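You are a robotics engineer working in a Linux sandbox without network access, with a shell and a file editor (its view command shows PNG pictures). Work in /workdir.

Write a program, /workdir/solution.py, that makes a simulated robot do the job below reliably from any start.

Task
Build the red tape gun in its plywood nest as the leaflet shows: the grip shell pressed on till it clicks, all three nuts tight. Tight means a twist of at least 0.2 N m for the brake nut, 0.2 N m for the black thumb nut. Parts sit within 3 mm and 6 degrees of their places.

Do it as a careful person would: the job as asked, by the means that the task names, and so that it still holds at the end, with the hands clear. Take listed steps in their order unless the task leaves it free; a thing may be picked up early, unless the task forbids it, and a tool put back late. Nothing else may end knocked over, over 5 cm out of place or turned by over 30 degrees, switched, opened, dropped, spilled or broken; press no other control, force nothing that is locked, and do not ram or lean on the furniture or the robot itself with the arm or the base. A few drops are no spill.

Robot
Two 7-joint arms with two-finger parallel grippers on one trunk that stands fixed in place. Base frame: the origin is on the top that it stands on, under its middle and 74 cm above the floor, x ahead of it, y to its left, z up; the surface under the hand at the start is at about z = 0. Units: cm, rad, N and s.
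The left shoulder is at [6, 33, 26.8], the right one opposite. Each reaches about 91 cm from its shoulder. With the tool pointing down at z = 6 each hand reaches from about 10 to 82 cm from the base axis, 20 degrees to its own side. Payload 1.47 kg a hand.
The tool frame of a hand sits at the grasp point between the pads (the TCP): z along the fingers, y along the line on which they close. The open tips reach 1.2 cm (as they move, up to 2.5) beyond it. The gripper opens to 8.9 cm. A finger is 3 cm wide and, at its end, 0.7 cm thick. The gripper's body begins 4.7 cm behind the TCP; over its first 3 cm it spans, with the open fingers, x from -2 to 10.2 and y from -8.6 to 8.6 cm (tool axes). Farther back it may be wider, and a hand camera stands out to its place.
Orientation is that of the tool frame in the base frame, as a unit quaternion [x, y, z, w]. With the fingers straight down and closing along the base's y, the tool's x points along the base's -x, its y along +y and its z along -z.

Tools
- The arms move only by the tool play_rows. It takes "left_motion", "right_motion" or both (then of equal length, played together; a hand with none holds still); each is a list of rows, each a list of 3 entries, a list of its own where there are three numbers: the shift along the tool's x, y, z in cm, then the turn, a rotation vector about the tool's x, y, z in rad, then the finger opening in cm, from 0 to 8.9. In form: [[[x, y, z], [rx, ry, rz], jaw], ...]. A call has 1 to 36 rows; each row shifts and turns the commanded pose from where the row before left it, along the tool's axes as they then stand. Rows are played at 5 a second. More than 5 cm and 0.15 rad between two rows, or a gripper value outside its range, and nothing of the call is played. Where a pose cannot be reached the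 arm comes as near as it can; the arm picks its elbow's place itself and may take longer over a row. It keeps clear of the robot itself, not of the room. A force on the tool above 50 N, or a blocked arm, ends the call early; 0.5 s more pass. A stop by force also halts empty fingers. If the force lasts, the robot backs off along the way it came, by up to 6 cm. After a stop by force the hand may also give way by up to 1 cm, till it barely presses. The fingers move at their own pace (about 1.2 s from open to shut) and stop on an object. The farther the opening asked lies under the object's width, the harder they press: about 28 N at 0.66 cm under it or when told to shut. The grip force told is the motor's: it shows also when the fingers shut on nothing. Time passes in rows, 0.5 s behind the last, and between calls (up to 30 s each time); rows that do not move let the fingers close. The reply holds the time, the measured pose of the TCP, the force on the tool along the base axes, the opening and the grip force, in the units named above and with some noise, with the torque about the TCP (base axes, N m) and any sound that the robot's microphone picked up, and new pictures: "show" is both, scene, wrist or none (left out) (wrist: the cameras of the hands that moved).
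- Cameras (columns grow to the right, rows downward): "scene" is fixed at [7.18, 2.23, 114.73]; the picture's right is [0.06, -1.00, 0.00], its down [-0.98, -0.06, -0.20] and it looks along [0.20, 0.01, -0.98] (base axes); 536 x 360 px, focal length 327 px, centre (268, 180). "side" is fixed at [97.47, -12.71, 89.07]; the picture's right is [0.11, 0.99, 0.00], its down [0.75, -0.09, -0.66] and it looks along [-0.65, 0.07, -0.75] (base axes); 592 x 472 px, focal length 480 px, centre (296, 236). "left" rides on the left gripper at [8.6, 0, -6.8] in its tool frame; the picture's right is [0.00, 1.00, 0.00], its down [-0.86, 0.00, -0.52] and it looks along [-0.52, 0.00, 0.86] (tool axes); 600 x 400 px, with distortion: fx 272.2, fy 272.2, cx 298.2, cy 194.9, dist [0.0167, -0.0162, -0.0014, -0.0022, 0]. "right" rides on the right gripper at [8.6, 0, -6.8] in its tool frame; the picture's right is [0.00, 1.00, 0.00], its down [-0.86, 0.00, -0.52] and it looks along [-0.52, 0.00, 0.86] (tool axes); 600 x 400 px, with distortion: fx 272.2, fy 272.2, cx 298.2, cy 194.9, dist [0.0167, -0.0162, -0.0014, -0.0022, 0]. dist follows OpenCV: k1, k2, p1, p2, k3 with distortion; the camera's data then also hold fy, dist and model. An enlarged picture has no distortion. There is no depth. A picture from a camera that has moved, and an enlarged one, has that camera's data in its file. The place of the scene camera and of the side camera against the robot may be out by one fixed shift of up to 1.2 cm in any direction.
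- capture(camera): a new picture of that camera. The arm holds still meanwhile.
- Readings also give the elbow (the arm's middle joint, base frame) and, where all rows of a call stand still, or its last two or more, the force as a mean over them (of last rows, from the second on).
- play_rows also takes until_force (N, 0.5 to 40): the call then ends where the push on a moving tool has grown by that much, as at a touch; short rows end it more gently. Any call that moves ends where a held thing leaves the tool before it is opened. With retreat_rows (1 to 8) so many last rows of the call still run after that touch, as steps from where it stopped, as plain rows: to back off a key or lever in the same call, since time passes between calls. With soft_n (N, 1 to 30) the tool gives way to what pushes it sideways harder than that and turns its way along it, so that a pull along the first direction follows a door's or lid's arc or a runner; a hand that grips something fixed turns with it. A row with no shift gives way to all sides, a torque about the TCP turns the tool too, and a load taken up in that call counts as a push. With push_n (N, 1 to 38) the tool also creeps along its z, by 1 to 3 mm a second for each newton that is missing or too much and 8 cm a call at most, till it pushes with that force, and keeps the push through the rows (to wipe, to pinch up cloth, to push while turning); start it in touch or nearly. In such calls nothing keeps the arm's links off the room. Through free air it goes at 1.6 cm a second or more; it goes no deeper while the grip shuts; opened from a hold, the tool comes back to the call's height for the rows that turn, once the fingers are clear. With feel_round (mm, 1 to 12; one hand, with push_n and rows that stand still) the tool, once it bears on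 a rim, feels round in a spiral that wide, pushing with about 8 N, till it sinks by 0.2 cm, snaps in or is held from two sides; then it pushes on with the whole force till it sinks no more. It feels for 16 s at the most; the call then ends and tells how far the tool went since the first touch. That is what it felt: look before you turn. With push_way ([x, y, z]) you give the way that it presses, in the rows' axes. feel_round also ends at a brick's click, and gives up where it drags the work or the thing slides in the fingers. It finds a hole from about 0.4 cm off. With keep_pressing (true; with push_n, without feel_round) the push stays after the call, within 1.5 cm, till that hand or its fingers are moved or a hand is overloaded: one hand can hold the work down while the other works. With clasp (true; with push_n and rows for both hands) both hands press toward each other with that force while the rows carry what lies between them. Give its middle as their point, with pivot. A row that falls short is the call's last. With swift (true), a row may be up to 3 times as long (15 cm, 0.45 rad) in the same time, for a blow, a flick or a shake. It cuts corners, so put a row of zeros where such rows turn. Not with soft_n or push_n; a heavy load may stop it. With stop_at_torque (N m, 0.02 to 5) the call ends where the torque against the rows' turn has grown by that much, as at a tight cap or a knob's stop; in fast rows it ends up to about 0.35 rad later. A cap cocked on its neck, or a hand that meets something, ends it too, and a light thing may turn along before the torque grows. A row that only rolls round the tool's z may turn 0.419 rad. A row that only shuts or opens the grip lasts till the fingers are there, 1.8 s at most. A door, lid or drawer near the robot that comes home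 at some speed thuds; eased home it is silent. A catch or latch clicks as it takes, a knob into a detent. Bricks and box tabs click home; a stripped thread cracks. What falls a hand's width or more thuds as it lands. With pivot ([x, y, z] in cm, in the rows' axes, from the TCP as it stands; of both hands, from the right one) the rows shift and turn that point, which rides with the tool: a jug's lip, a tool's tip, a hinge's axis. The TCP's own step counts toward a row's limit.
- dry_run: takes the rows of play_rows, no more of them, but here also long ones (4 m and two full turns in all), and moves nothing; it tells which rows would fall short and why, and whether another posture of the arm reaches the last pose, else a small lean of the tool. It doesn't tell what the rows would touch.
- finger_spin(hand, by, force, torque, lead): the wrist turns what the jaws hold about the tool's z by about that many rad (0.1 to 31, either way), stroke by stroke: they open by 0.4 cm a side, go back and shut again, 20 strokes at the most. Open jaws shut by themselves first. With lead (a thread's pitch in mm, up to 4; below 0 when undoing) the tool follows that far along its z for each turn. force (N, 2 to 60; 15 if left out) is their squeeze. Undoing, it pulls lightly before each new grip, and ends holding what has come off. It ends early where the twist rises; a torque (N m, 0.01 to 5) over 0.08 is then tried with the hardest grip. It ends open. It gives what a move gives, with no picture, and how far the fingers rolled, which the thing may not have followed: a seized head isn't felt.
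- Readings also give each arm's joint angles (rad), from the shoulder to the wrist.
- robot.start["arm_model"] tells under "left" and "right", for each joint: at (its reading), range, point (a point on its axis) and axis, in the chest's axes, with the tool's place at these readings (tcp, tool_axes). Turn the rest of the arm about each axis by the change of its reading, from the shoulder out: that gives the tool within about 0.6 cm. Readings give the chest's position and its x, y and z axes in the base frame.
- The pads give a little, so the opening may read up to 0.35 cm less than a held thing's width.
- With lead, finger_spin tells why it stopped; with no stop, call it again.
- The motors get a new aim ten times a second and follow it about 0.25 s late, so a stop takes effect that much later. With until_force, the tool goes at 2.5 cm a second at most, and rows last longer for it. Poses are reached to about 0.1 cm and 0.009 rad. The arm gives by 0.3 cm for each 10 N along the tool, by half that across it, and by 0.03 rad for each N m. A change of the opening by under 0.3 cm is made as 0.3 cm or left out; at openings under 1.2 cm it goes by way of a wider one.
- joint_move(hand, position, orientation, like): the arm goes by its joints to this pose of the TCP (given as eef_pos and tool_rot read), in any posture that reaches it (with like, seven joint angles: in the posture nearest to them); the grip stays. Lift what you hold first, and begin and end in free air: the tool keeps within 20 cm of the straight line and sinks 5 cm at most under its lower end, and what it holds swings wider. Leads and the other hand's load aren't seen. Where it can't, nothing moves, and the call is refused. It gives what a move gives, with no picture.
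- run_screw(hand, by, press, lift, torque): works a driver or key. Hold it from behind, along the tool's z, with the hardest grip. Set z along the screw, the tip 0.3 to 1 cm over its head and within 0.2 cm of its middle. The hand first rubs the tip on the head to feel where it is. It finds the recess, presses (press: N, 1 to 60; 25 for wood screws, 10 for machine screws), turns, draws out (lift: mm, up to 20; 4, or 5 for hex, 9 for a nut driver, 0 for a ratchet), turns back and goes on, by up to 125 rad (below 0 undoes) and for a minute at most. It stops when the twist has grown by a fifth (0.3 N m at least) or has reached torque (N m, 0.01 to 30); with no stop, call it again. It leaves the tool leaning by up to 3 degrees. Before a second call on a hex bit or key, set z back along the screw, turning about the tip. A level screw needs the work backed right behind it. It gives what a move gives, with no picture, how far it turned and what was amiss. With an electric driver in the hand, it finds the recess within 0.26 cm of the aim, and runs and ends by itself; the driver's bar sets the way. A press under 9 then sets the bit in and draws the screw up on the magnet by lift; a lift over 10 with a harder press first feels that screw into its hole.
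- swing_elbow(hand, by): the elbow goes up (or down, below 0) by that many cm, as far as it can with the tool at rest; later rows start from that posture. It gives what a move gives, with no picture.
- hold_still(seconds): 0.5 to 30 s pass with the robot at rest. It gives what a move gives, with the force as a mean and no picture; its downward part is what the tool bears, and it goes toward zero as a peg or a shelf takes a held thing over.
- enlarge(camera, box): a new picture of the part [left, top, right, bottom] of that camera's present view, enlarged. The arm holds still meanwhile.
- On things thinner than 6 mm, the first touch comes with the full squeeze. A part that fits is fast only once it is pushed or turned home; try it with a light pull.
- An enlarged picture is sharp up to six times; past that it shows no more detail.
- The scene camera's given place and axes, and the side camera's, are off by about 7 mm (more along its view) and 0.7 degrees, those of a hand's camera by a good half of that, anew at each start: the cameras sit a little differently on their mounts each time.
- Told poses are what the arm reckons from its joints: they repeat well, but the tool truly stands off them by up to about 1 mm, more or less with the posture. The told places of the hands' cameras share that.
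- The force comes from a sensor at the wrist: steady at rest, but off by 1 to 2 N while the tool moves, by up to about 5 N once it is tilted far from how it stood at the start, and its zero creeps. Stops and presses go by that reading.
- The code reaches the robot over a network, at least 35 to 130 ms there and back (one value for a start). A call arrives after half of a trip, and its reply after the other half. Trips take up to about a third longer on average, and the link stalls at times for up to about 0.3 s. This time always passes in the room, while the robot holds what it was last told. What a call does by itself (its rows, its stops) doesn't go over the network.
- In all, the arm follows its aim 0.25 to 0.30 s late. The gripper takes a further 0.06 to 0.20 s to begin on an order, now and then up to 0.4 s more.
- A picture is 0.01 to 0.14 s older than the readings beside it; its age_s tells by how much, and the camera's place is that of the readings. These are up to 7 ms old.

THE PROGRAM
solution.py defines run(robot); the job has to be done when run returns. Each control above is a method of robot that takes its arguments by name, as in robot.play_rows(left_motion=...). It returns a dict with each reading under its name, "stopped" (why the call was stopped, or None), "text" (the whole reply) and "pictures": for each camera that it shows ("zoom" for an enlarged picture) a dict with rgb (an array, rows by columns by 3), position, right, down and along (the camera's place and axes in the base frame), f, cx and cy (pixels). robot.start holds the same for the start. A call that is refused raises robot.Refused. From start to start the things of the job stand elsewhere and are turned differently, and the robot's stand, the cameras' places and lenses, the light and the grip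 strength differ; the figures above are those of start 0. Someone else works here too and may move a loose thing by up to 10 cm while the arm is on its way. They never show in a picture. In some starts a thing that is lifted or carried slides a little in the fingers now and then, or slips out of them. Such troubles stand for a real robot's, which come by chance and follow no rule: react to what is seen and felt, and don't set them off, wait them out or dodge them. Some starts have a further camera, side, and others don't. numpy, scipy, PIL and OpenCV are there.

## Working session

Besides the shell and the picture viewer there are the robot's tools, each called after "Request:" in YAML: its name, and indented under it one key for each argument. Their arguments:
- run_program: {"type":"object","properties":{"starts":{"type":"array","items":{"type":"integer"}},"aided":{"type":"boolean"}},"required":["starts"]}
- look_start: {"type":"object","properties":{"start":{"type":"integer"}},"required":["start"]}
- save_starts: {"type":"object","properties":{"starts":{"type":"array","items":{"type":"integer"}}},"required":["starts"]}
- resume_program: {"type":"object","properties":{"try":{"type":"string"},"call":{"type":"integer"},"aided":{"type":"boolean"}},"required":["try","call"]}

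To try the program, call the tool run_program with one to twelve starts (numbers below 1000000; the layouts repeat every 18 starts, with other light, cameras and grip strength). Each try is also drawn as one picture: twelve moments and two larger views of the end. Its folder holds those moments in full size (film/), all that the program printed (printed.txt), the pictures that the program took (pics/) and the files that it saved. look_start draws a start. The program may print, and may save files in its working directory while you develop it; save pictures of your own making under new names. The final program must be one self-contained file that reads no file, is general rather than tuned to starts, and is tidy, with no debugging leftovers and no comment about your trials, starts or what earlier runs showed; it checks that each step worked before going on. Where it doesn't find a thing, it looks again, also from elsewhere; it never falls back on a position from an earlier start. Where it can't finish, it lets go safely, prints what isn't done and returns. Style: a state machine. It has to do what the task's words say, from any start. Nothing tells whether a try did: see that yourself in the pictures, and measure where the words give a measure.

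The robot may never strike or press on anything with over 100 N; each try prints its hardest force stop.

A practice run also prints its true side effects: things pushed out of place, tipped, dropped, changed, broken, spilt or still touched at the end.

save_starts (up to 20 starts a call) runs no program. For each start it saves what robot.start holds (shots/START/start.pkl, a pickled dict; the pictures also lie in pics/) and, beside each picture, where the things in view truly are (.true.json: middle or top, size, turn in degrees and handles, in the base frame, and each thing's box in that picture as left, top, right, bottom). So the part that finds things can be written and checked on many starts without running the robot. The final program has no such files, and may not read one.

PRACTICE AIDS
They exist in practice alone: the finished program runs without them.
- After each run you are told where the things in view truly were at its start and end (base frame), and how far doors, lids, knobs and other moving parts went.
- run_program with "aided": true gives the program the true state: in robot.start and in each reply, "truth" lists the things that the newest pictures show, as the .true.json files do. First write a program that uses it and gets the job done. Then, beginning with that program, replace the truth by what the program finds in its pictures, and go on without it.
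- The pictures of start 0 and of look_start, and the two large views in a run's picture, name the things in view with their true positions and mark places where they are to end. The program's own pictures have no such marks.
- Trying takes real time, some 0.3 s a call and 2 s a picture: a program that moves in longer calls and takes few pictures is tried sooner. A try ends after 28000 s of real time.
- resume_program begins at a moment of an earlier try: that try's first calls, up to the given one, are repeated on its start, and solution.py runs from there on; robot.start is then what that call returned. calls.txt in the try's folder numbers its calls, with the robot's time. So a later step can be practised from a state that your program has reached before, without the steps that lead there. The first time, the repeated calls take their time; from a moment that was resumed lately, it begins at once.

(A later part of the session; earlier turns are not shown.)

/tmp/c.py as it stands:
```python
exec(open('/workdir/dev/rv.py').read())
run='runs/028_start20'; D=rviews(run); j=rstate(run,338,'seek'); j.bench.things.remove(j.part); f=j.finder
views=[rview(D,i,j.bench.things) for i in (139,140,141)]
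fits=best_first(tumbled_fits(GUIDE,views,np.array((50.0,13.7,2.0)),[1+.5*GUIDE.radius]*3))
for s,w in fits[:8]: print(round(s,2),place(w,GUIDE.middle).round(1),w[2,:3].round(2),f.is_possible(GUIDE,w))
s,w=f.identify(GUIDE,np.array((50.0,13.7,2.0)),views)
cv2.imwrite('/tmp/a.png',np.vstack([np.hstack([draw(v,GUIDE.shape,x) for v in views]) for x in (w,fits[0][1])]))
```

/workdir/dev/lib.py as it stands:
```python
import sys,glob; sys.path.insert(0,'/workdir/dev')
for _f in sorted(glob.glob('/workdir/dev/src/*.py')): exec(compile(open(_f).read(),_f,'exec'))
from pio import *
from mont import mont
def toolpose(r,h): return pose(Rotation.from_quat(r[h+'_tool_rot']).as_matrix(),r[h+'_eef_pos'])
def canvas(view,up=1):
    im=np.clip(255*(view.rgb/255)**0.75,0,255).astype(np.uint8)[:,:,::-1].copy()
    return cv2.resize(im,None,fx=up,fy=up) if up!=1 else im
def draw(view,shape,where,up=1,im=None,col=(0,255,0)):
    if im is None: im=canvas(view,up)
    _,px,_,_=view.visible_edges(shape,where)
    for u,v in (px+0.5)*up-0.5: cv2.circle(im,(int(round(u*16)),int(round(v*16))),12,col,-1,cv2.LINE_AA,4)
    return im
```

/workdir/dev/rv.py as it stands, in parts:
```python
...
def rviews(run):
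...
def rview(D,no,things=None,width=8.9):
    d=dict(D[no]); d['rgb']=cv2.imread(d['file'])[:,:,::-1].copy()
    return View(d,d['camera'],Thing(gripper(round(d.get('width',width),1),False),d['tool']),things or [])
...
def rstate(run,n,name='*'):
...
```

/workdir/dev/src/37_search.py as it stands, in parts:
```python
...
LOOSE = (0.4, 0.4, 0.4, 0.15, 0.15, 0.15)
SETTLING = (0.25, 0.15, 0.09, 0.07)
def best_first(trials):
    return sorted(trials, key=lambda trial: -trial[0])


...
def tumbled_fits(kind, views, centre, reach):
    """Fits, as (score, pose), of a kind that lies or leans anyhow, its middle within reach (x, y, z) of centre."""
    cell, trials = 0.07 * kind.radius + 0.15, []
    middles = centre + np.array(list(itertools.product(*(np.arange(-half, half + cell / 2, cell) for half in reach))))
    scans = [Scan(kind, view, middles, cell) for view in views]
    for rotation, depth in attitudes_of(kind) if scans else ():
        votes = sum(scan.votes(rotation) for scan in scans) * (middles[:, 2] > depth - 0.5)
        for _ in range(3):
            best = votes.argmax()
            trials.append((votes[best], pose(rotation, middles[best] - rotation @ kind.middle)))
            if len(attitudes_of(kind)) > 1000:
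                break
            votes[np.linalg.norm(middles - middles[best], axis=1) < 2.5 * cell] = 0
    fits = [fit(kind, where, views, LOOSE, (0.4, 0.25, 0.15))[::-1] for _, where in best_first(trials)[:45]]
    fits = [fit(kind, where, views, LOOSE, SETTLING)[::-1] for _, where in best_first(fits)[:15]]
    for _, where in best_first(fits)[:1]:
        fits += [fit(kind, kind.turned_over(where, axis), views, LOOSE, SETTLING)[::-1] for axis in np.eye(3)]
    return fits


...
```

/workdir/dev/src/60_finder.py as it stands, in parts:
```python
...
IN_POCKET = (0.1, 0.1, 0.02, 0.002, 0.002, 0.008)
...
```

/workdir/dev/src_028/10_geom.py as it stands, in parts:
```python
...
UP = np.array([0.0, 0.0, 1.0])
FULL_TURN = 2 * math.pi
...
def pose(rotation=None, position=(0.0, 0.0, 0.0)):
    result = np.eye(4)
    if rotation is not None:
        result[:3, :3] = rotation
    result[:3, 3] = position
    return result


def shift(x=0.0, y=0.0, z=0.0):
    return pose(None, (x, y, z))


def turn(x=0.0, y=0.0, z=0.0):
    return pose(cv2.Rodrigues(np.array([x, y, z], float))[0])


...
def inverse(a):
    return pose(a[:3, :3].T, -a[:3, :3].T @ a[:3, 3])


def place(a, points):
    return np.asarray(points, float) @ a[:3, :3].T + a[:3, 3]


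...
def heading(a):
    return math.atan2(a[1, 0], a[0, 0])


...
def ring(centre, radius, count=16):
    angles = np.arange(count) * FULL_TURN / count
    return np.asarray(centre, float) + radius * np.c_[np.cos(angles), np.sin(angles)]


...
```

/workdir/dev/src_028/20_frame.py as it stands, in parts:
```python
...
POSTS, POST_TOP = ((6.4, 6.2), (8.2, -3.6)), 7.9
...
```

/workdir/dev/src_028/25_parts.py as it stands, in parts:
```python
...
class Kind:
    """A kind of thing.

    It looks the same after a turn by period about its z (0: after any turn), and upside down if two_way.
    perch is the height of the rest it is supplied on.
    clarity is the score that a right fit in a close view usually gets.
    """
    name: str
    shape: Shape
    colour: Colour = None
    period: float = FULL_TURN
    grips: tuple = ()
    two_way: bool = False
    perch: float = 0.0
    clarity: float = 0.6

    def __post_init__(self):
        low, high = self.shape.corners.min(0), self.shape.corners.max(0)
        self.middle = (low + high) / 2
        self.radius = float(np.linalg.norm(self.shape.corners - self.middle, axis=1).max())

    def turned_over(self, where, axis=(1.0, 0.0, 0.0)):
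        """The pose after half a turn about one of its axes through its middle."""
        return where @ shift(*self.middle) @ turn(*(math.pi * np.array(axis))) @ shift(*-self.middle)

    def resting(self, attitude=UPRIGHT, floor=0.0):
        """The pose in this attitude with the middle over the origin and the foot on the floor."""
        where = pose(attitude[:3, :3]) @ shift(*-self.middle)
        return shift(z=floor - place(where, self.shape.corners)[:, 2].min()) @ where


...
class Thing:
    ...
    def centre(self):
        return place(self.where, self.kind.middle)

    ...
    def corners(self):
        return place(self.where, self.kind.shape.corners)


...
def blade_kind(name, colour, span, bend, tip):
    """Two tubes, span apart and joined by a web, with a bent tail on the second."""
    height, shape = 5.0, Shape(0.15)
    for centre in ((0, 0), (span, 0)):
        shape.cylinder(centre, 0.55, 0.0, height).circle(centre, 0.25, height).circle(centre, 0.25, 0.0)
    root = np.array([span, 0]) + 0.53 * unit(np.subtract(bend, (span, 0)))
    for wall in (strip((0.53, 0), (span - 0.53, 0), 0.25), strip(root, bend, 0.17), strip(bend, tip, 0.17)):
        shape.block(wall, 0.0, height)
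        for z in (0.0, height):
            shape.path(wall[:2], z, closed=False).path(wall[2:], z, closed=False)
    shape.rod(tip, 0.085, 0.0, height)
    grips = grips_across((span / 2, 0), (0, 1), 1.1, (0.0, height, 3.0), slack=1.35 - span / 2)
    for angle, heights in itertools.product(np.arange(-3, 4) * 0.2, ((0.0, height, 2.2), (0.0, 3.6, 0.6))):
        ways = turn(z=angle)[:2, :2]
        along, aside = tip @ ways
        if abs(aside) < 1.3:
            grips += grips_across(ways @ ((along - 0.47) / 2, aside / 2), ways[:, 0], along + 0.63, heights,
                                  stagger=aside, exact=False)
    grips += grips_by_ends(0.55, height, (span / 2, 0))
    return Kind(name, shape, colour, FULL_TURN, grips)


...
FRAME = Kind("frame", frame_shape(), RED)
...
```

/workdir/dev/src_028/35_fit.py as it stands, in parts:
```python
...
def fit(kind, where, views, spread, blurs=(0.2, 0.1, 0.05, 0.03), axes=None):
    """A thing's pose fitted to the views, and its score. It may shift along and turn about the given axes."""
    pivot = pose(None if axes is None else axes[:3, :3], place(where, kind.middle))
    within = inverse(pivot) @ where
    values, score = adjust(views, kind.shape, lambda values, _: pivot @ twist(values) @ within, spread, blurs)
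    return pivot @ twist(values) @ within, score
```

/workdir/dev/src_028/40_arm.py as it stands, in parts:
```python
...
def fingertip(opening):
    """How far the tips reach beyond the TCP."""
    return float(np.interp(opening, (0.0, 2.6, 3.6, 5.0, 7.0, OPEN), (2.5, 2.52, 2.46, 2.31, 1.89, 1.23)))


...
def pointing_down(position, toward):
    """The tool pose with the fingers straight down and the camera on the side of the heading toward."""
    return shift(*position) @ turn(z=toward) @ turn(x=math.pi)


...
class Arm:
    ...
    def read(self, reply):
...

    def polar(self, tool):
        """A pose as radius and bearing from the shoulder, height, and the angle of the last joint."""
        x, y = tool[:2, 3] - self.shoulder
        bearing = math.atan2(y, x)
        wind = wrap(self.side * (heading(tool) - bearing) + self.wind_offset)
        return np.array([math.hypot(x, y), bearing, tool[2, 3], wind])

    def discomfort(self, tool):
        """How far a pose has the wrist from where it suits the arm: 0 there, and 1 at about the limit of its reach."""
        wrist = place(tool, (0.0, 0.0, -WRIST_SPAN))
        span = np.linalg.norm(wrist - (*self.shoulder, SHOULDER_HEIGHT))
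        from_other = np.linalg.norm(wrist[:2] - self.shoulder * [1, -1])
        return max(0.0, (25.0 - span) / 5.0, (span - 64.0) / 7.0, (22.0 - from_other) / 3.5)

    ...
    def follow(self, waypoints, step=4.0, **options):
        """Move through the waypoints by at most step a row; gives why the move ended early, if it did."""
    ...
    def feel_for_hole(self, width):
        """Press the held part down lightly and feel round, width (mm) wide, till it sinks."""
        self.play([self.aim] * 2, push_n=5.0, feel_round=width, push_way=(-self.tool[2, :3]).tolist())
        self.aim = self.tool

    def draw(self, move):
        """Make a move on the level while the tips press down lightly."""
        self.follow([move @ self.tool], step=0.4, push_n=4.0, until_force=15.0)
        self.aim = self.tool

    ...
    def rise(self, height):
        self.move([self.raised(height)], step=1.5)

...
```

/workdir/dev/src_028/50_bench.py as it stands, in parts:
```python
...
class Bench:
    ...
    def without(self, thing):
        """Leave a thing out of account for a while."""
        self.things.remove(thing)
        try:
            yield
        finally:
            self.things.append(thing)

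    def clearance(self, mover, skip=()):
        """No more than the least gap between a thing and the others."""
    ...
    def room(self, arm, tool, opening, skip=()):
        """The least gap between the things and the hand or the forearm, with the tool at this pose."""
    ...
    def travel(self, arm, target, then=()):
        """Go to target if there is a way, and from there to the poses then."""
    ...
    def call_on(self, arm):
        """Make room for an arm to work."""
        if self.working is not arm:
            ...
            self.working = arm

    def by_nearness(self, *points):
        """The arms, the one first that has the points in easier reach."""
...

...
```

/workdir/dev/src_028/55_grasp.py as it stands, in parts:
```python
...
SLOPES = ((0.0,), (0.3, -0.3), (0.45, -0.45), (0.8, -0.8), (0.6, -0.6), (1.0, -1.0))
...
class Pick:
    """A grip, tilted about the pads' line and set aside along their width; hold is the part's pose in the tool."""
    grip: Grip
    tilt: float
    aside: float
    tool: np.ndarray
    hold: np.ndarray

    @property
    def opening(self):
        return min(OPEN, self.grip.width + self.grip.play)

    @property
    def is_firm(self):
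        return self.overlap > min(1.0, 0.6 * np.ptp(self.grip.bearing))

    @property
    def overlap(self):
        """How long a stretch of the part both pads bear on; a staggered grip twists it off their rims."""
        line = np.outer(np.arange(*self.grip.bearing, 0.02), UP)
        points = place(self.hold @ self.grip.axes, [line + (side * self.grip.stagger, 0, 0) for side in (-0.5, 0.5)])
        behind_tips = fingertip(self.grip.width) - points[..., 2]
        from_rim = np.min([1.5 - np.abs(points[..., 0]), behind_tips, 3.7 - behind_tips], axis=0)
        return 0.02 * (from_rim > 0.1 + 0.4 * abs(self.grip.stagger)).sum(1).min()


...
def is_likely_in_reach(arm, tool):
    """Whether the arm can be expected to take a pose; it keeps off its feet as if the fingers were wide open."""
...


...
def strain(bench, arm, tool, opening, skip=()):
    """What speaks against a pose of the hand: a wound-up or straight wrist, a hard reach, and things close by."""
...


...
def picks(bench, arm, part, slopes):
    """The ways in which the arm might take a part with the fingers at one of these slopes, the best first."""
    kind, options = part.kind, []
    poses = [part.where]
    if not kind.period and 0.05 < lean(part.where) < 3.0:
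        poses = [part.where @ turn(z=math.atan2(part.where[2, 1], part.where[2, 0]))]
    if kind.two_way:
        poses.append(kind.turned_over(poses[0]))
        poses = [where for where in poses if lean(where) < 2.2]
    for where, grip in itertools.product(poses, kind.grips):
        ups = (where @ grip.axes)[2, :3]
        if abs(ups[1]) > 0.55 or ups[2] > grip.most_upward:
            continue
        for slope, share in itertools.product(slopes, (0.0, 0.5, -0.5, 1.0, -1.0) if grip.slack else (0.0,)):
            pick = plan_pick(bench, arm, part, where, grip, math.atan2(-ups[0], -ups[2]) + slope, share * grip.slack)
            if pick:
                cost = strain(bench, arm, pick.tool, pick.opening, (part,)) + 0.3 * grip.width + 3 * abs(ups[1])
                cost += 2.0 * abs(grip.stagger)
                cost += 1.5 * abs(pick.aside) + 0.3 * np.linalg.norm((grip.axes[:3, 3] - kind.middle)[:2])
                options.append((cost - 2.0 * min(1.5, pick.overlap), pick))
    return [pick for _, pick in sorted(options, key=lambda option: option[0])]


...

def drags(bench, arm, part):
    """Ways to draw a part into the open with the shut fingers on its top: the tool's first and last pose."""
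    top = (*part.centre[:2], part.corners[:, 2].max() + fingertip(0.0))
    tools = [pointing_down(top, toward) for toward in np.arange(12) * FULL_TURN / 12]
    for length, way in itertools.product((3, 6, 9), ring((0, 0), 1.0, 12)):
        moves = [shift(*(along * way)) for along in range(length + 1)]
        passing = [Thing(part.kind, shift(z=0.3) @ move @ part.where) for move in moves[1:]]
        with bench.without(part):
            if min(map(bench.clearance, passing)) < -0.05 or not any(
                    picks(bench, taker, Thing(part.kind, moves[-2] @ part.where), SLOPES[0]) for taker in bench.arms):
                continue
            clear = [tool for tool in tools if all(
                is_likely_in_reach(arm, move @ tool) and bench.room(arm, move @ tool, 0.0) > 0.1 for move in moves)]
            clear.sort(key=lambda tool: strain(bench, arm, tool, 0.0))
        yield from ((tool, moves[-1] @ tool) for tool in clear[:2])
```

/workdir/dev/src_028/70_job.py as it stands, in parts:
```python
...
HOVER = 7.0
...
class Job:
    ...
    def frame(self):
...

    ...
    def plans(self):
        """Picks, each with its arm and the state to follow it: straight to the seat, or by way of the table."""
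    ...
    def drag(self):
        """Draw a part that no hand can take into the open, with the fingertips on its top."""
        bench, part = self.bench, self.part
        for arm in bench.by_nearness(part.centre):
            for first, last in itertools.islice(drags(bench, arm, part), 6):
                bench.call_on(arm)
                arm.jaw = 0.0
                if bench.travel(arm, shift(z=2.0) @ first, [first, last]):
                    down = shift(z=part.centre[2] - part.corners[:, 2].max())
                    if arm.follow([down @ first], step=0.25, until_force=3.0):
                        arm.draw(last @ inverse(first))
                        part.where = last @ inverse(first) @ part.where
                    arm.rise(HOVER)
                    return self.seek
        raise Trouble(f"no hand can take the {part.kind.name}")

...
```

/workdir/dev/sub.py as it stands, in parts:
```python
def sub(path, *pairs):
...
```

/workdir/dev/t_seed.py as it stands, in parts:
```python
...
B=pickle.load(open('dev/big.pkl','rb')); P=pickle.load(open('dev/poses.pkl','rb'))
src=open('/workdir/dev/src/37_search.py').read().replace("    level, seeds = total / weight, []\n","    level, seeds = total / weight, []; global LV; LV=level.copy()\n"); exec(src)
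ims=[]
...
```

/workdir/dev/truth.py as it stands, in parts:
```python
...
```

View /tmp/a.png

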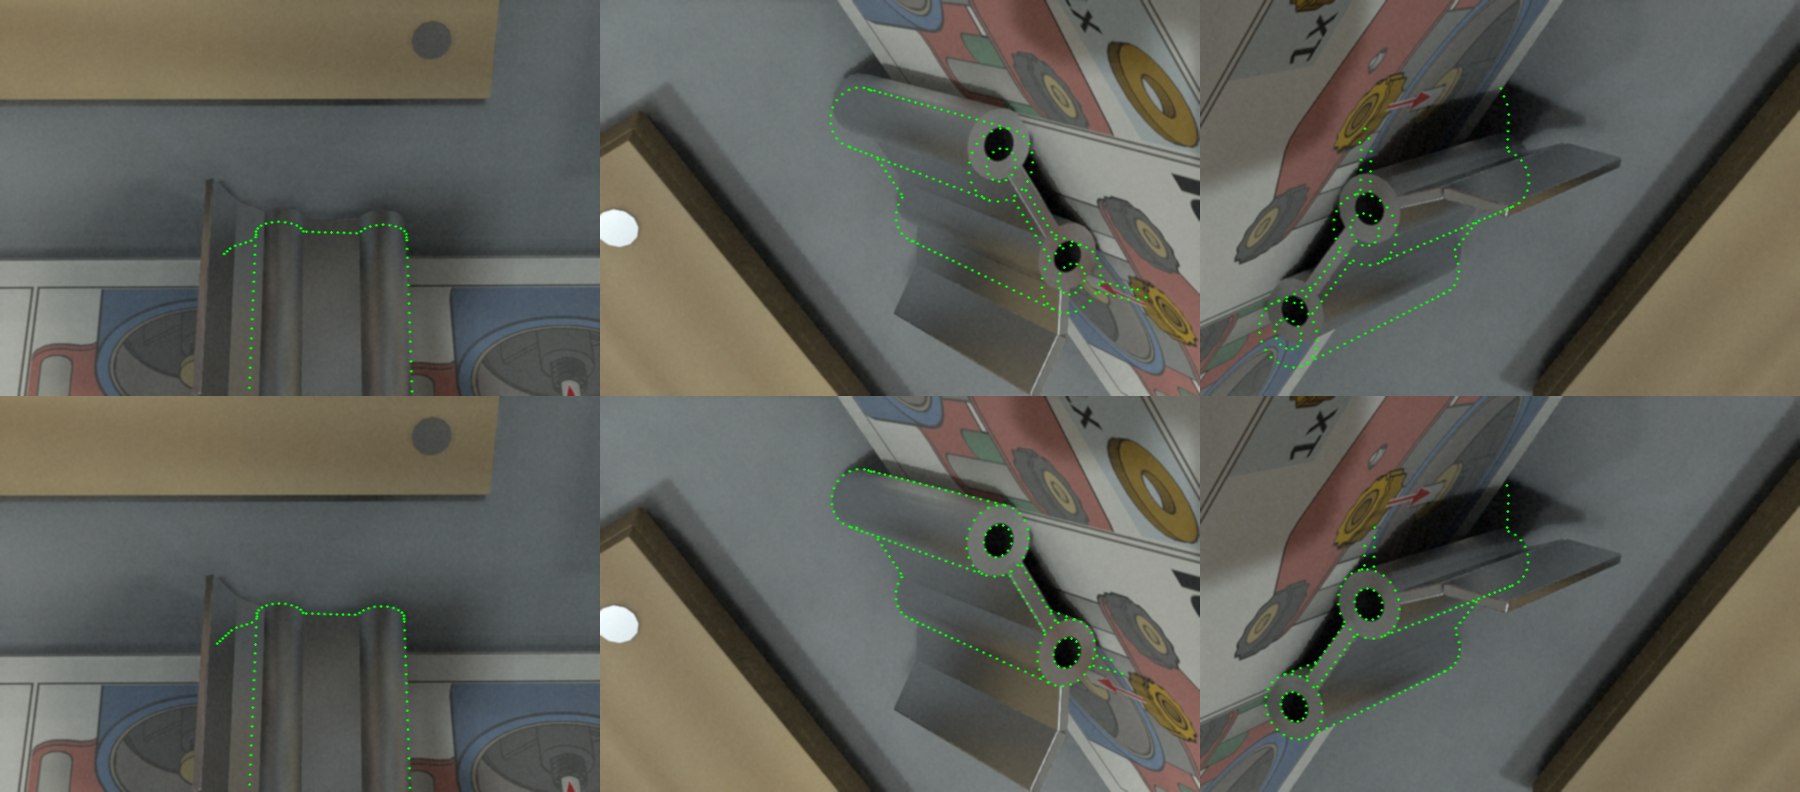

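```bash
cd /workdir/dev; cat > /tmp/e.py <<'E'
from sub import sub
sub('src/25_parts.py',
('''    clarity is the score that a right fit in a close view usually gets.
''','''    clarity is the score that a right fit in a close view usually gets.
    cores are the middles of those of its pieces that look the same after half a turn.
'''),
('''    clarity: float = 0.6

''','''    clarity: float = 0.6
    cores: tuple = ()

'''),
('''    def turned_over(self, where, axis=(1.0, 0.0, 0.0)):
        """The pose after half a turn about one of its axes through its middle."""
        return where @ shift(*self.middle) @ turn(*(math.pi * np.array(axis))) @ shift(*-self.middle)
''','''    def turned_over(self, where):
        """The poses after half a turn about each of its axes, through its middle or one of its cores."""
        return [where @ shift(*pivot) @ turn(*(math.pi * axis)) @ inverse(shift(*pivot))
                for pivot in (self.middle, *self.cores) for axis in np.eye(3)]
'''),
("    return Kind(name, shape, colour, FULL_TURN, grips)\n","    return Kind(name, shape, colour, FULL_TURN, grips, cores=((span / 2, 0.0, height / 2),))\n"))
sub('src/37_search.py',
("        fits += [fit(kind, kind.turned_over(where, axis), views, LOOSE, SETTLING)[::-1] for axis in np.eye(3)]\n",
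 "        fits += [fit(kind, other, views, LOOSE, SETTLING)[::-1] for other in kind.turned_over(where)]\n"))
sub('src/55_grasp.py',
("        poses.append(kind.turned_over(poses[0]))\n","        poses.append(kind.turned_over(poses[0])[0])\n"),
('''def drags(bench, arm, part):
    """Ways to draw a part into the open with the shut fingers on its top: the tool's first and last pose."""
    top = (*part.centre[:2], part.corners[:, 2].max() + fingertip(0.0))
    tools = [pointing_down(top, toward) for toward in np.arange(12) * FULL_TURN / 12]
    for length, way in itertools.product((3, 6, 9), ring((0, 0), 1.0, 12)):
        moves = [shift(*(along * way)) for along in range(length + 1)]
        passing = [Thing(part.kind, shift(z=0.3) @ move @ part.where) for move in moves[1:]]
        with bench.without(part):
            if min(map(bench.clearance, passing)) < -0.05 or not any(
                    picks(bench, taker, Thing(part.kind, moves[-2] @ part.where), SLOPES[0]) for taker in bench.arms):
                continue
            clear = [tool for tool in tools if all(
                is_likely_in_reach(arm, move @ tool) and bench.room(arm, move @ tool, 0.0) > 0.1 for move in moves)]
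            clear.sort(key=lambda tool: strain(bench, arm, tool, 0.0))
        yield from ((tool, moves[-1] @ tool) for tool in clear[:2])
''','''def drags(bench, part):
    """Ways to draw a part into the open with the shut fingers on its top, the best first: (arm, first pose, move)."""
    tips, options = shift(*part.centre[:2], part.corners[:, 2].max()), []
    tools = [tips @ turn(z=toward) @ turn(x=math.pi) @ turn(y=tilt) @ shift(z=-fingertip(0.0))
             for tilt in (0.0, 0.4, -0.4) for toward in np.arange(12) * FULL_TURN / 12]
    with bench.without(part):
        for length, way in itertools.product((3, 6, 9), ring((0, 0), 1.0, 12)):
            moves = [shift(*(along * way)) for along in range(length + 1)]
            passing = [Thing(part.kind, shift(z=0.3) @ move @ part.where) for move in moves[1:]]
            if min(map(bench.clearance, passing)) < -0.05:
                continue
            last = Thing(part.kind, moves[-2] @ part.where)
            is_enough = any(picks(bench, taker, last, SLOPES[0]) for taker in bench.arms)
            cost = length + 20.0 * (not is_enough) + 4.0 * min(taker.discomfort(moves[-1] @ tools[0])
                                                               for taker in bench.arms)
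            for arm in bench.arms:
                clear = (tool for tool in sorted(tools, key=arm.discomfort) if all(
                    is_likely_in_reach(arm, move @ tool) and bench.room(arm, move @ tool, 0.0) > 0.1 for move in moves))
                options += [(cost + strain(bench, arm, tool, 0.0), arm, tool, moves[-1])
                            for tool in itertools.islice(clear, 3)]
    return [option[1:] for option in sorted(options, key=lambda option: option[0])]
'''))
sub('src/70_job.py',
('''        for arm in bench.by_nearness(part.centre):
            for first, last in itertools.islice(drags(bench, arm, part), 6):
                bench.call_on(arm)
                arm.jaw = 0.0
                if bench.travel(arm, shift(z=2.0) @ first, [first, last]):
                    down = shift(z=part.centre[2] - part.corners[:, 2].max())
                    if arm.follow([down @ first], step=0.25, until_force=3.0):
                        arm.draw(last @ inverse(first))
                        part.where = last @ inverse(first) @ part.where
                    arm.rise(HOVER)
                    return self.seek
''','''        for arm, tool, move in drags(bench, part)[:12]:
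            bench.call_on(arm)
            arm.jaw = 0.0
            if bench.travel(arm, shift(z=2.0) @ tool, [tool, move @ tool]):
                down = shift(z=part.centre[2] - part.corners[:, 2].max())
                if arm.follow([down @ tool], step=0.25, until_force=3.0):
                    arm.draw(move)
                    part.where = move @ part.where
                arm.rise(HOVER)
                return self.seek
'''))
sub('src/40_arm.py',
("        self.follow([move @ self.tool], step=0.4, push_n=4.0, until_force=15.0)\n",
 "        self.follow([move @ self.tool], step=0.4, push_n=4.0, push_way=(-self.tool[2, :3]).tolist(), until_force=15.0)\n"))
E
PYTHONPATH=. python /tmp/e.py; cd ..; python /tmp/c.py; sed -n '/^\[323 t=750.1 cpu=278/,/^\[328/p' runs/028_start26/out.txt | cut -c1-250; python dev/calls.py runs/028_start26 324 328 400 | cut -c1-700
cat > dev/t_drag.py <<'E'
exec(open('/workdir/dev/rv.py').read())
import time
for a in sys.argv[1:]:
    r,n=a.split(':'); j=rstate('runs/'+r,int(n),'approach'); t=time.time(); P=list(itertools.islice(j.plans(),1)); t1=time.time()
    O=drags(j.bench,j.part); print(a,j.part.kind.name,j.part.centre.round(1),j.part.where[2,:3].round(2),'plans',len(P),f'{t1-t:.0f}s drags',len(O),f'{time.time()-t1:.0f}s')
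    for arm,tool,move in O[:3]: print('    ',arm.hand,tool[:3,3].round(1),tool[:3,2].round(2),move[:2,3].round(1))
E
python dev/t_drag.py 028_start26:215 028_start26:323 026_start15:268 026_start11:334
```

```text
0.67 [50.6 13.8  2.7] [-0.   -0.51  0.86] True
0.55 [51.7 14.9  2.1] [0.   0.51 0.86] True
0.55 [51.6 13.8  2.1] [-0.    0.51 -0.86] True
0.47 [50.6 14.9  2.7] [ 0.   -0.51 -0.86] True
0.46 [49.3 13.6  1.9] [ 0.73  0.53 -0.42] True
0.45 [48.8 13.9  0.8] [-0.27 -0.87 -0.42] True
0.44 [49.9 14.   3.2] [ 0.73 -0.53 -0.43] True
0.44 [49.9 15.3  3.3] [ 0.51  0.76 -0.42] True
[323 t=750.1 cpu=278] drag tape wiper
   mv l to z=2.94 err=[-0.02  0.05  0.54] rot=[ 0.001  0.002 -0.   ] F=[-1.3 -0.3  0.2] w=0.0 TOUCH
[328 t=783.4 cpu=279] seek tape wiper
325 play_rows left t=776.3 9 {} [41.79, 19.3, 5.79] F [-0.8, 0.0, -0.6] w 0.0 g 22.4 el [22.5, 57.2, 32.4]  
326 play_rows left t=779.2 13 {'until_force': 3.0} [41.79, 19.34, 3.48] F [-1.3, -0.3, 0.2] w 0.0 g 22.0 el [22.69, 57.09, 31.91] stopped in row 11 (left hand): the force on the tool changed by as much as was asked; the commanded pose now lies on the row's line, as far along as t 
327 play_rows left t=781.6 9 {'push_n': 4.0, 'until_force': 15.0} [44.71, 19.35, 3.45] F [-2.7, -0.3, 2.4] w 0.0 g 22.3 el [23.91, 56.21, 31.98]  
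328 play_rows left t=783.4 6 {} [44.74, 19.35, 10.31] F [-1.0, -0.3, -0.9] w 0.0 g 22.1 el [23.21, 56.01, 34.6]  
028_start26:215 grip shell [24.7 39.7  3. ] [ 0.   -0.45 -0.89] plans 0 3s drags 46 1s
     left [24.7 40.7  6.8] [-0.   -0.39 -0.92] [0. 3.]
     left [25.1 40.6  6.8] [-0.19 -0.34 -0.92] [0. 3.]
     left [25.5 39.3  6.8] [-0.34  0.19 -0.92] [0. 3.]
028_start26:323 tape wiper [41.8 19.3  0.4] [-0.1  1.   0. ] plans 0 15s drags 36 5s
     right [41.8 19.3  3.8] [ 0. -0. -1.] [3. 0.]
     right [41.8 19.3  3.8] [ 0. -0. -1.] [ 2.6 -1.5]
     left [41.8 19.3  3.8] [ 0. -0. -1.] [3. 0.]
026_start15:268 grip shell [ 29.2 -10.4   2.3] [-0. -0.  1.] plans 0 12s drags 90 9s
     right [ 29.2 -10.4   5.6] [ 0. -0. -1.] [-2.6  1.5]
     right [ 29.2 -10.4   5.6] [ 0. -0. -1.] [-3.  0.]
     right [ 29.2 -10.4   5.6] [ 0. -0. -1.] [-2.6 -1.5]
026_start11:334 grip shell [48.9 -5.   0.9] [ 0.   -0.05  1.  ] plans 0 5s drags 36 3s
     right [48.9 -5.   4.3] [ 0. -0. -1.] [-0. -6.]
     right [48.9 -5.   4.3] [ 0.  0. -1.] [-0. -6.]
     right [48.9 -5.   4.3] [ 0.  0. -1.] [-0. -6.]
```

```bash
cd /workdir/dev; cat > /tmp/e.py <<'E'
from sub import sub
sub('src/55_grasp.py',
('''def drags(bench, part):
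''','''def settled(part):
    """A leaning part's pose once it has come down on the side that is lowest."""
    ups = part.where[2, :3]
    axis = np.abs(ups).argmax()
    level = turn(*np.cross(np.sign(ups[axis]) * part.where[:3, axis], UP)) @ part.where
    return shift(*part.centre[:2]) @ part.kind.resting(level, part.corners[:, 2].min())


def drags(bench, part):
'''),
('''            last = Thing(part.kind, moves[-2] @ part.where)
            is_enough = any(picks(bench, taker, last, SLOPES[0]) for taker in bench.arms)
            cost = length + 20.0 * (not is_enough) + 4.0 * min(taker.discomfort(moves[-1] @ tools[0])
                                                               for taker in bench.arms)
''','''            last = Thing(part.kind, moves[-2] @ settled(part))
            cost = length + 4.0 * min(arm.discomfort(moves[-1] @ tools[0]) for arm in bench.arms)
            cost += 10.0 * (bench.clearance(Thing(part.kind, shift(z=0.4) @ last.where)) < 0.0)
            cost += 10.0 * (not any(picks(bench, arm, last, SLOPES[0]) for arm in bench.arms))
'''))
sub('src/40_arm.py',
("        self.follow([move @ self.tool], step=0.4, push_n=4.0, push_way=(-self.tool[2, :3]).tolist(), until_force=15.0)\n",
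 "        self.follow([move @ self.tool], step=0.4, push_n=4.0, push_way=self.down, until_force=15.0)\n"),
("feel_round=width, push_way=(-self.tool[2, :3]).tolist())","feel_round=width, push_way=self.down)"),
('''    def polar(self, tool):''','''    @property
    def down(self):
        """The way down in the tool's axes."""
        return (-self.tool[2, :3]).tolist()

    def polar(self, tool):'''))
E
PYTHONPATH=. python /tmp/e.py; cd ..; python dev/t_drag.py 028_start26:215 028_start26:323 026_start15:268 026_start11:334
cat > dev/t_follow.py <<'E'
"""frame following: compare settings on recorded align views"""
exec(open('/workdir/dev/rv.py').read())
for run in sys.argv[1:]:
  D=rviews(run)
  for f in sorted(glob.glob(run+'/st_*_align.pkl')):
    n=int(f.split('st_')[1][:4]); j=rstate(run,n,'align'); ids=[d['no'] for d in D if d['state']==n][:2]
    if len(ids)<2: continue
    views=[rview(D,i,j.bench.things) for i in ids]; last=j.frame.where; w0=shift(*last[:2, 3]) @ turn(z=heading(last)); out=[]
    for sp,bl in ((IN_POCKET,(0.12, 0.07, 0.04)),((0.3,0.3,0.02,0.002,0.002,0.03),(0.25,0.18,0.12,0.07,0.04))):
        w,s=fit(FRAME,w0,views,sp,bl); out.append(f'{s:.2f} {(w-w0)[:2,3].round(2)} {heading(w)-heading(w0):.3f}')
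    print(run[5:],n,j.part.kind.name,'|'.join(out))
E
python dev/t_follow.py runs/028_start22 runs/028_start23 runs/024_start7
```

```text
028_start26:215 grip shell [24.7 39.7  3. ] [ 0.   -0.45 -0.89] plans 0 3s drags 46 2s
     left [25.1 40.6  6.8] [-0.19 -0.34 -0.92] [-1.5 -2.6]
     left [25.5 39.3  6.8] [-0.34  0.19 -0.92] [-1.5 -2.6]
     left [25.5 40.2  6.8] [-0.34 -0.19 -0.92] [-1.5 -2.6]
028_start26:323 tape wiper [41.8 19.3  0.4] [-0.1  1.   0. ] plans 0 13s drags 36 5s
     right [41.8 19.3  3.8] [ 0. -0. -1.] [3. 0.]
     right [41.8 19.3  3.8] [ 0. -0. -1.] [ 2.6 -1.5]
     left [41.8 19.3  3.8] [ 0. -0. -1.] [3. 0.]
026_start15:268 grip shell [ 29.2 -10.4   2.3] [-0. -0.  1.] plans 0 11s drags 90 9s
     right [ 29.2 -10.4   5.6] [ 0. -0. -1.] [-2.6  1.5]
     right [ 29.2 -10.4   5.6] [ 0. -0. -1.] [-3.  0.]
     right [ 29.2 -10.4   5.6] [ 0. -0. -1.] [-2.6 -1.5]
026_start11:334 grip shell [48.9 -5.   0.9] [ 0.   -0.05  1.  ] plans 0 6s drags 36 2s
     right [48.9 -5.   4.3] [ 0. -0. -1.] [-0. -6.]
     right [48.9 -5.   4.3] [ 0.  0. -1.] [-0. -6.]
     right [48.9 -5.   4.3] [ 0.  0. -1.] [-0. -6.]
028_start22 297 grip shell 0.53 [-0.07  0.07] -0.006|0.54 [-0.08  0.09] -0.006
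028_start22 377 tape wiper 0.69 [ 0.12 -0.14] 0.001|0.69 [ 0.12 -0.14] 0.001
028_start22 547 tape guide 0.60 [-0.04  0.07] 0.001|0.60 [-0.04  0.07] 0.001
028_start22 580 rubber roller 0.61 [0.11 0.01] 0.000|0.61 [0.11 0.01] 0.000
028_start22 609 spacer sleeve 0.54 [-0.02 -0.05] -0.001|0.54 [-0.02 -0.05] -0.001
028_start22 638 spacer sleeve 0.60 [ 0.02 -0.02] 0.004|0.60 [ 0.02 -0.02] 0.004
028_start22 669 side plate 0.61 [-0.06  0.02] 0.002|0.61 [-0.06  0.01] 0.002
028_start22 698 black thumb nut 0.45 [0.04 0.01] -0.002|0.44 [0.04 0.01] -0.002
028_start22 769 black thumb nut 0.40 [ 0.01 -0.02] 0.007|0.42 [ 0.02 -0.03] 0.013
028_start22 823 black thumb nut 0.55 [-0.18  0.12] -0.006|0.56 [-0.18  0.12] -0.006
028_start22 870 brake pad 0.64 [ 0.08 -0.12] -0.001|0.64 [ 0.08 -0.12] -0.002
028_start22 902 tape hub 0.52 [-0.1   0.01] 0.003|0.53 [-0.1   0.01] 0.004
028_start22 931 tape roll 0.42 [0.03 0.  ] 0.001|0.42 [0.03 0.  ] 0.001
028_start22 975 brake spring 0.44 [ 0.02 -0.04] -0.003|0.45 [ 0.02 -0.03] -0.003
028_start22 1004 brass washer 0.48 [-0.04 -0.01] -0.002|0.49 [-0.04 -0.02] -0.002
028_start22 1033 brake nut 0.50 [0.01 0.02] -0.000|0.50 [0.01 0.02] -0.001
028_start23 287 grip shell 0.60 [0.1  0.02] -0.000|0.58 [0.09 0.06] -0.006
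028_start23 437 tape wiper 0.67 [0.09 0.13] -0.004|0.67 [0.09 0.13] -0.005
028_start23 887 tape guide 0.70 [-0.02  0.04] -0.000|0.70 [-0.02  0.04] -0.000
028_start23 916 rubber roller 0.53 [-0.   -0.04] 0.001|0.53 [-0.   -0.04] 0.001
028_start23 945 spacer sleeve 0.47 [-0.03  0.01] 0.001|0.47 [-0.03  0.01] 0.001
028_start23 974 spacer sleeve 0.64 [0.06 0.02] 0.001|0.64 [0.06 0.02] 0.001
028_start23 1003 side plate 0.61 [-0.   -0.03] 0.004|0.61 [-0.01 -0.03] 0.005
028_start23 1032 black thumb nut 0.41 [-0.03 -0.02] 0.000|0.41 [-0.03 -0.02] 0.000
028_start23 1076 black thumb nut 0.54 [ 0.15 -0.14] 0.014|0.54 [ 0.15 -0.14] 0.014
028_start23 1120 brake pad 0.67 [-0.14  0.07] -0.011|0.67 [-0.14  0.07] -0.012
028_start23 1166 tape hub 0.61 [-0.1  -0.04] 0.005|0.62 [-0.1  -0.04] 0.006
028_start23 1199 tape roll 0.43 [-0.02  0.03] 0.002|0.50 [0.14 0.04] -0.007
028_start23 1228 brake spring 0.51 [0.15 0.01] -0.003|0.50 [0.15 0.01] -0.004
028_start23 1263 brass washer 0.42 [ 0.05 -0.07] -0.000|0.42 [ 0.04 -0.08] 0.004
028_start23 1292 brake nut 0.41 [-0.02 -0.03] 0.000|0.48 [-0.04 -0.04] 0.006
024_start7 179 grip shell 0.68 [ 0.01 -0.02] 0.001|0.65 [-0.    0.02] -0.005
024_start7 226 tape wiper 0.71 [0.03 0.12] -0.003|0.71 [0.03 0.12] -0.004
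024_start7 276 tape guide 0.76 [ 0.01 -0.09] 0.007|0.79 [ 0.01 -0.09] 0.008
024_start7 308 rubber roller 0.69 [-0.04  0.01] -0.007|0.68 [-0.04  0.02] -0.007
024_start7 337 spacer sleeve 0.57 [ 0.   -0.01] -0.000|0.57 [ 0.   -0.01] -0.000
024_start7 381 spacer sleeve 0.55 [ 0.05 -0.  ] 0.001|0.55 [ 0.05 -0.  ] 0.001
024_start7 410 side plate 0.70 [-0.08  0.02] 0.000|0.69 [-0.08  0.02] 0.000
024_start7 439 black thumb nut 0.61 [0.01 0.  ] 0.002|0.61 [0.02 0.  ] 0.002
024_start7 483 black thumb nut 0.54 [ 0.02 -0.03] -0.000|0.54 [ 0.02 -0.04] -0.000
024_start7 527 brake pad 0.58 [-0.11  0.03] -0.006|0.58 [-0.11  0.04] -0.007
024_start7 560 tape hub 0.61 [ 0.01 -0.06] 0.004|0.62 [ 0.01 -0.06] 0.004
024_start7 604 tape roll 0.40 [ 0.01 -0.05] 0.000|0.40 [ 0.01 -0.06] 0.000
024_start7 633 brake spring 0.51 [-0.02  0.02] 0.001|0.51 [-0.02  0.01] 0.002
024_start7 665 brass washer 0.52 [-0.    0.02] 0.005|0.53 [-0.    0.02] 0.007
024_start7 697 brake nut 0.52 [ 0.02 -0.02] -0.008|0.53 [ 0.02 -0.01] -0.010
```

```bash
cd /workdir; cat > /tmp/c.py <<'E'
exec(open('/workdir/dev/rv.py').read())
run='runs/028_start22'; D=rviews(run); j=rstate(run,769,'align'); ims=[]
print(j.frame.where[:2,3],heading(j.frame.where))
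for n,nm in ((776,'engage'),(830,'engage'),(870,'align')): k=rstate(run,n,nm); print(n,k.frame.where[:2,3],heading(k.frame.where),place(k.frame.where,(*POSTS[1],0)))
w0=j.frame.where
for ids in ((208,209),(210,211)):
    views=[rview(D,i,j.bench.things) for i in ids]
    T=[]
    for dx,dy,a in itertools.product((-.2,0,.2),(-.2,0,.2),(-.015,0,.015)):
        w,s=fit(FRAME,shift(dx,dy)@w0@shift(5,5)@turn(z=a)@shift(-5,-5),views,IN_POCKET,(0.12,0.07,0.04)); T.append((s,w))
    T=best_first(T)
    for s,w in T[:27:4]: print(round(s,3),w[:2,3].round(2),round(heading(w),3),place(w,(*POSTS[1],0)).round(2))
    ims.append(np.hstack([draw(v,FRAME.shape,T[0][1],1.5) for v in views]))
cv2.imwrite('/tmp/a.png',np.vstack(ims))
E
python /tmp/c.py; python dev/truth.py runs/028_start22 "side plate" 660 870; python dev/truth.py runs/028_start22 "grip shell" 660 870
```

```text
[31.502 -2.729] -0.0008359334511496633
776 [31.462 -2.731] 0.008967572289476821 [39.693 -6.257 -0.033]
830 [31.297 -2.588] -0.0011009697884128164 [39.493 -6.197 -0.029]
870 [31.297 -2.588] -0.0011009697884128164 [39.493 -6.197 -0.029]
0.432 [31.51 -2.76] 0.013 [39.76 -6.25 -0.05]
0.416 [31.52 -2.75] 0.011 [39.76 -6.26 -0.04]
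0.392 [31.51 -2.75] 0.005 [39.73 -6.31 -0.03]
0.374 [31.51 -2.74] 0.003 [39.73 -6.32 -0.02]
0.366 [31.51 -2.75] 0.002 [39.72 -6.33 -0.03]
0.305 [31.47 -2.78] -0.002 [39.66 -6.4  -0.03]
0.174 [31.14 -2.63] -0.002 [39.33 -6.24 -0.01]
0.46 [31.46 -2.74] 0.011 [39.7  -6.25 -0.04]
0.456 [31.46 -2.74] 0.011 [39.7  -6.24 -0.04]
0.443 [31.47 -2.73] 0.009 [39.7  -6.26 -0.03]
0.41 [31.46 -2.73] 0.006 [39.69 -6.28 -0.03]
0.34 [31.48 -2.71] -0.002 [39.68 -6.33 -0.01]
0.281 [31.45 -2.74] -0.023 [39.56 -6.53 -0.02]
0.258 [31.41 -2.76] -0.017 [39.55 -6.49 -0.02]
660 side plate {'centre': [43.9, -24.5, 1.4], 'yaw': -92.0, 'tilt': 0}
666 side plate {'centre': [44.0, -24.5, 1.4], 'yaw': -92.0, 'tilt': 0}
667 side plate {'centre': [44.0, -24.4, 8.4], 'yaw': -92.0, 'tilt': 0}
669 side plate {'centre': [40.6, -1.4, 10.1], 'yaw': -90.0, 'tilt': 0}
672 side plate {'centre': [40.5, -1.4, 9.3], 'yaw': -90.0, 'tilt': 0}
673 side plate {'centre': [40.5, -1.4, 8.8], 'yaw': -90.0, 'tilt': 0}
675 side plate {'centre': [40.5, -1.4, 8.9], 'yaw': -90.0, 'tilt': 0}
676 side plate {'centre': [40.5, -1.4, 8.4], 'yaw': -90.0, 'tilt': 0}
677 side plate {'centre': [40.5, -1.4, 7.5], 'yaw': -90.0, 'tilt': 1}
679 side plate {'centre': [40.5, -1.4, 6.9], 'yaw': -90.0, 'tilt': 0}
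680 side plate {'centre': [40.5, -1.5, 6.6], 'yaw': -90.0, 'tilt': 0}
706 side plate {'centre': [40.5, -1.4, 6.6], 'yaw': -90.0, 'tilt': 0}
720 side plate {'centre': [40.4, -1.5, 6.6], 'yaw': -90.0, 'tilt': 0}
724 side plate {'centre': [40.5, -1.4, 6.5], 'yaw': -89.0, 'tilt': 0}
778 side plate {'centre': [40.3, -1.3, 6.5], 'yaw': -90.0, 'tilt': 0}
831 side plate {'centre': [40.3, -1.3, 6.6], 'yaw': -90.0, 'tilt': 0}
834 side plate {'centre': [40.3, -1.3, 6.5], 'yaw': -90.0, 'tilt': 0}
845 side plate {'centre': [40.4, -1.3, 6.5], 'yaw': -90.0, 'tilt': 0}
847 side plate {'centre': [40.4, -1.4, 6.5], 'yaw': -90.0, 'tilt': 0}
849 side plate {'centre': [40.3, -1.4, 6.5], 'yaw': -90.0, 'tilt': 0}
660 grip shell {'centre': [32.8, 9.7, 3.6], 'yaw': -90.0, 'tilt': 0}
720 grip shell {'centre': [32.8, 9.8, 3.6], 'yaw': -90.0, 'tilt': 0}
722 grip shell {'centre': [32.8, 9.7, 3.6], 'yaw': -90.0, 'tilt': 0}
724 grip shell {'centre': [32.7, 9.7, 3.6], 'yaw': -89.0, 'tilt': 0}
778 grip shell {'centre': [32.6, 9.9, 3.6], 'yaw': -90.0, 'tilt': 0}
845 grip shell {'centre': [32.7, 9.9, 3.6], 'yaw': -90.0, 'tilt': 0}
847 grip shell {'centre': [32.8, 9.9, 3.6], 'yaw': -91.0, 'tilt': 0}
849 grip shell {'centre': [32.6, 9.8, 3.6], 'yaw': -90.0, 'tilt': 0}
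```

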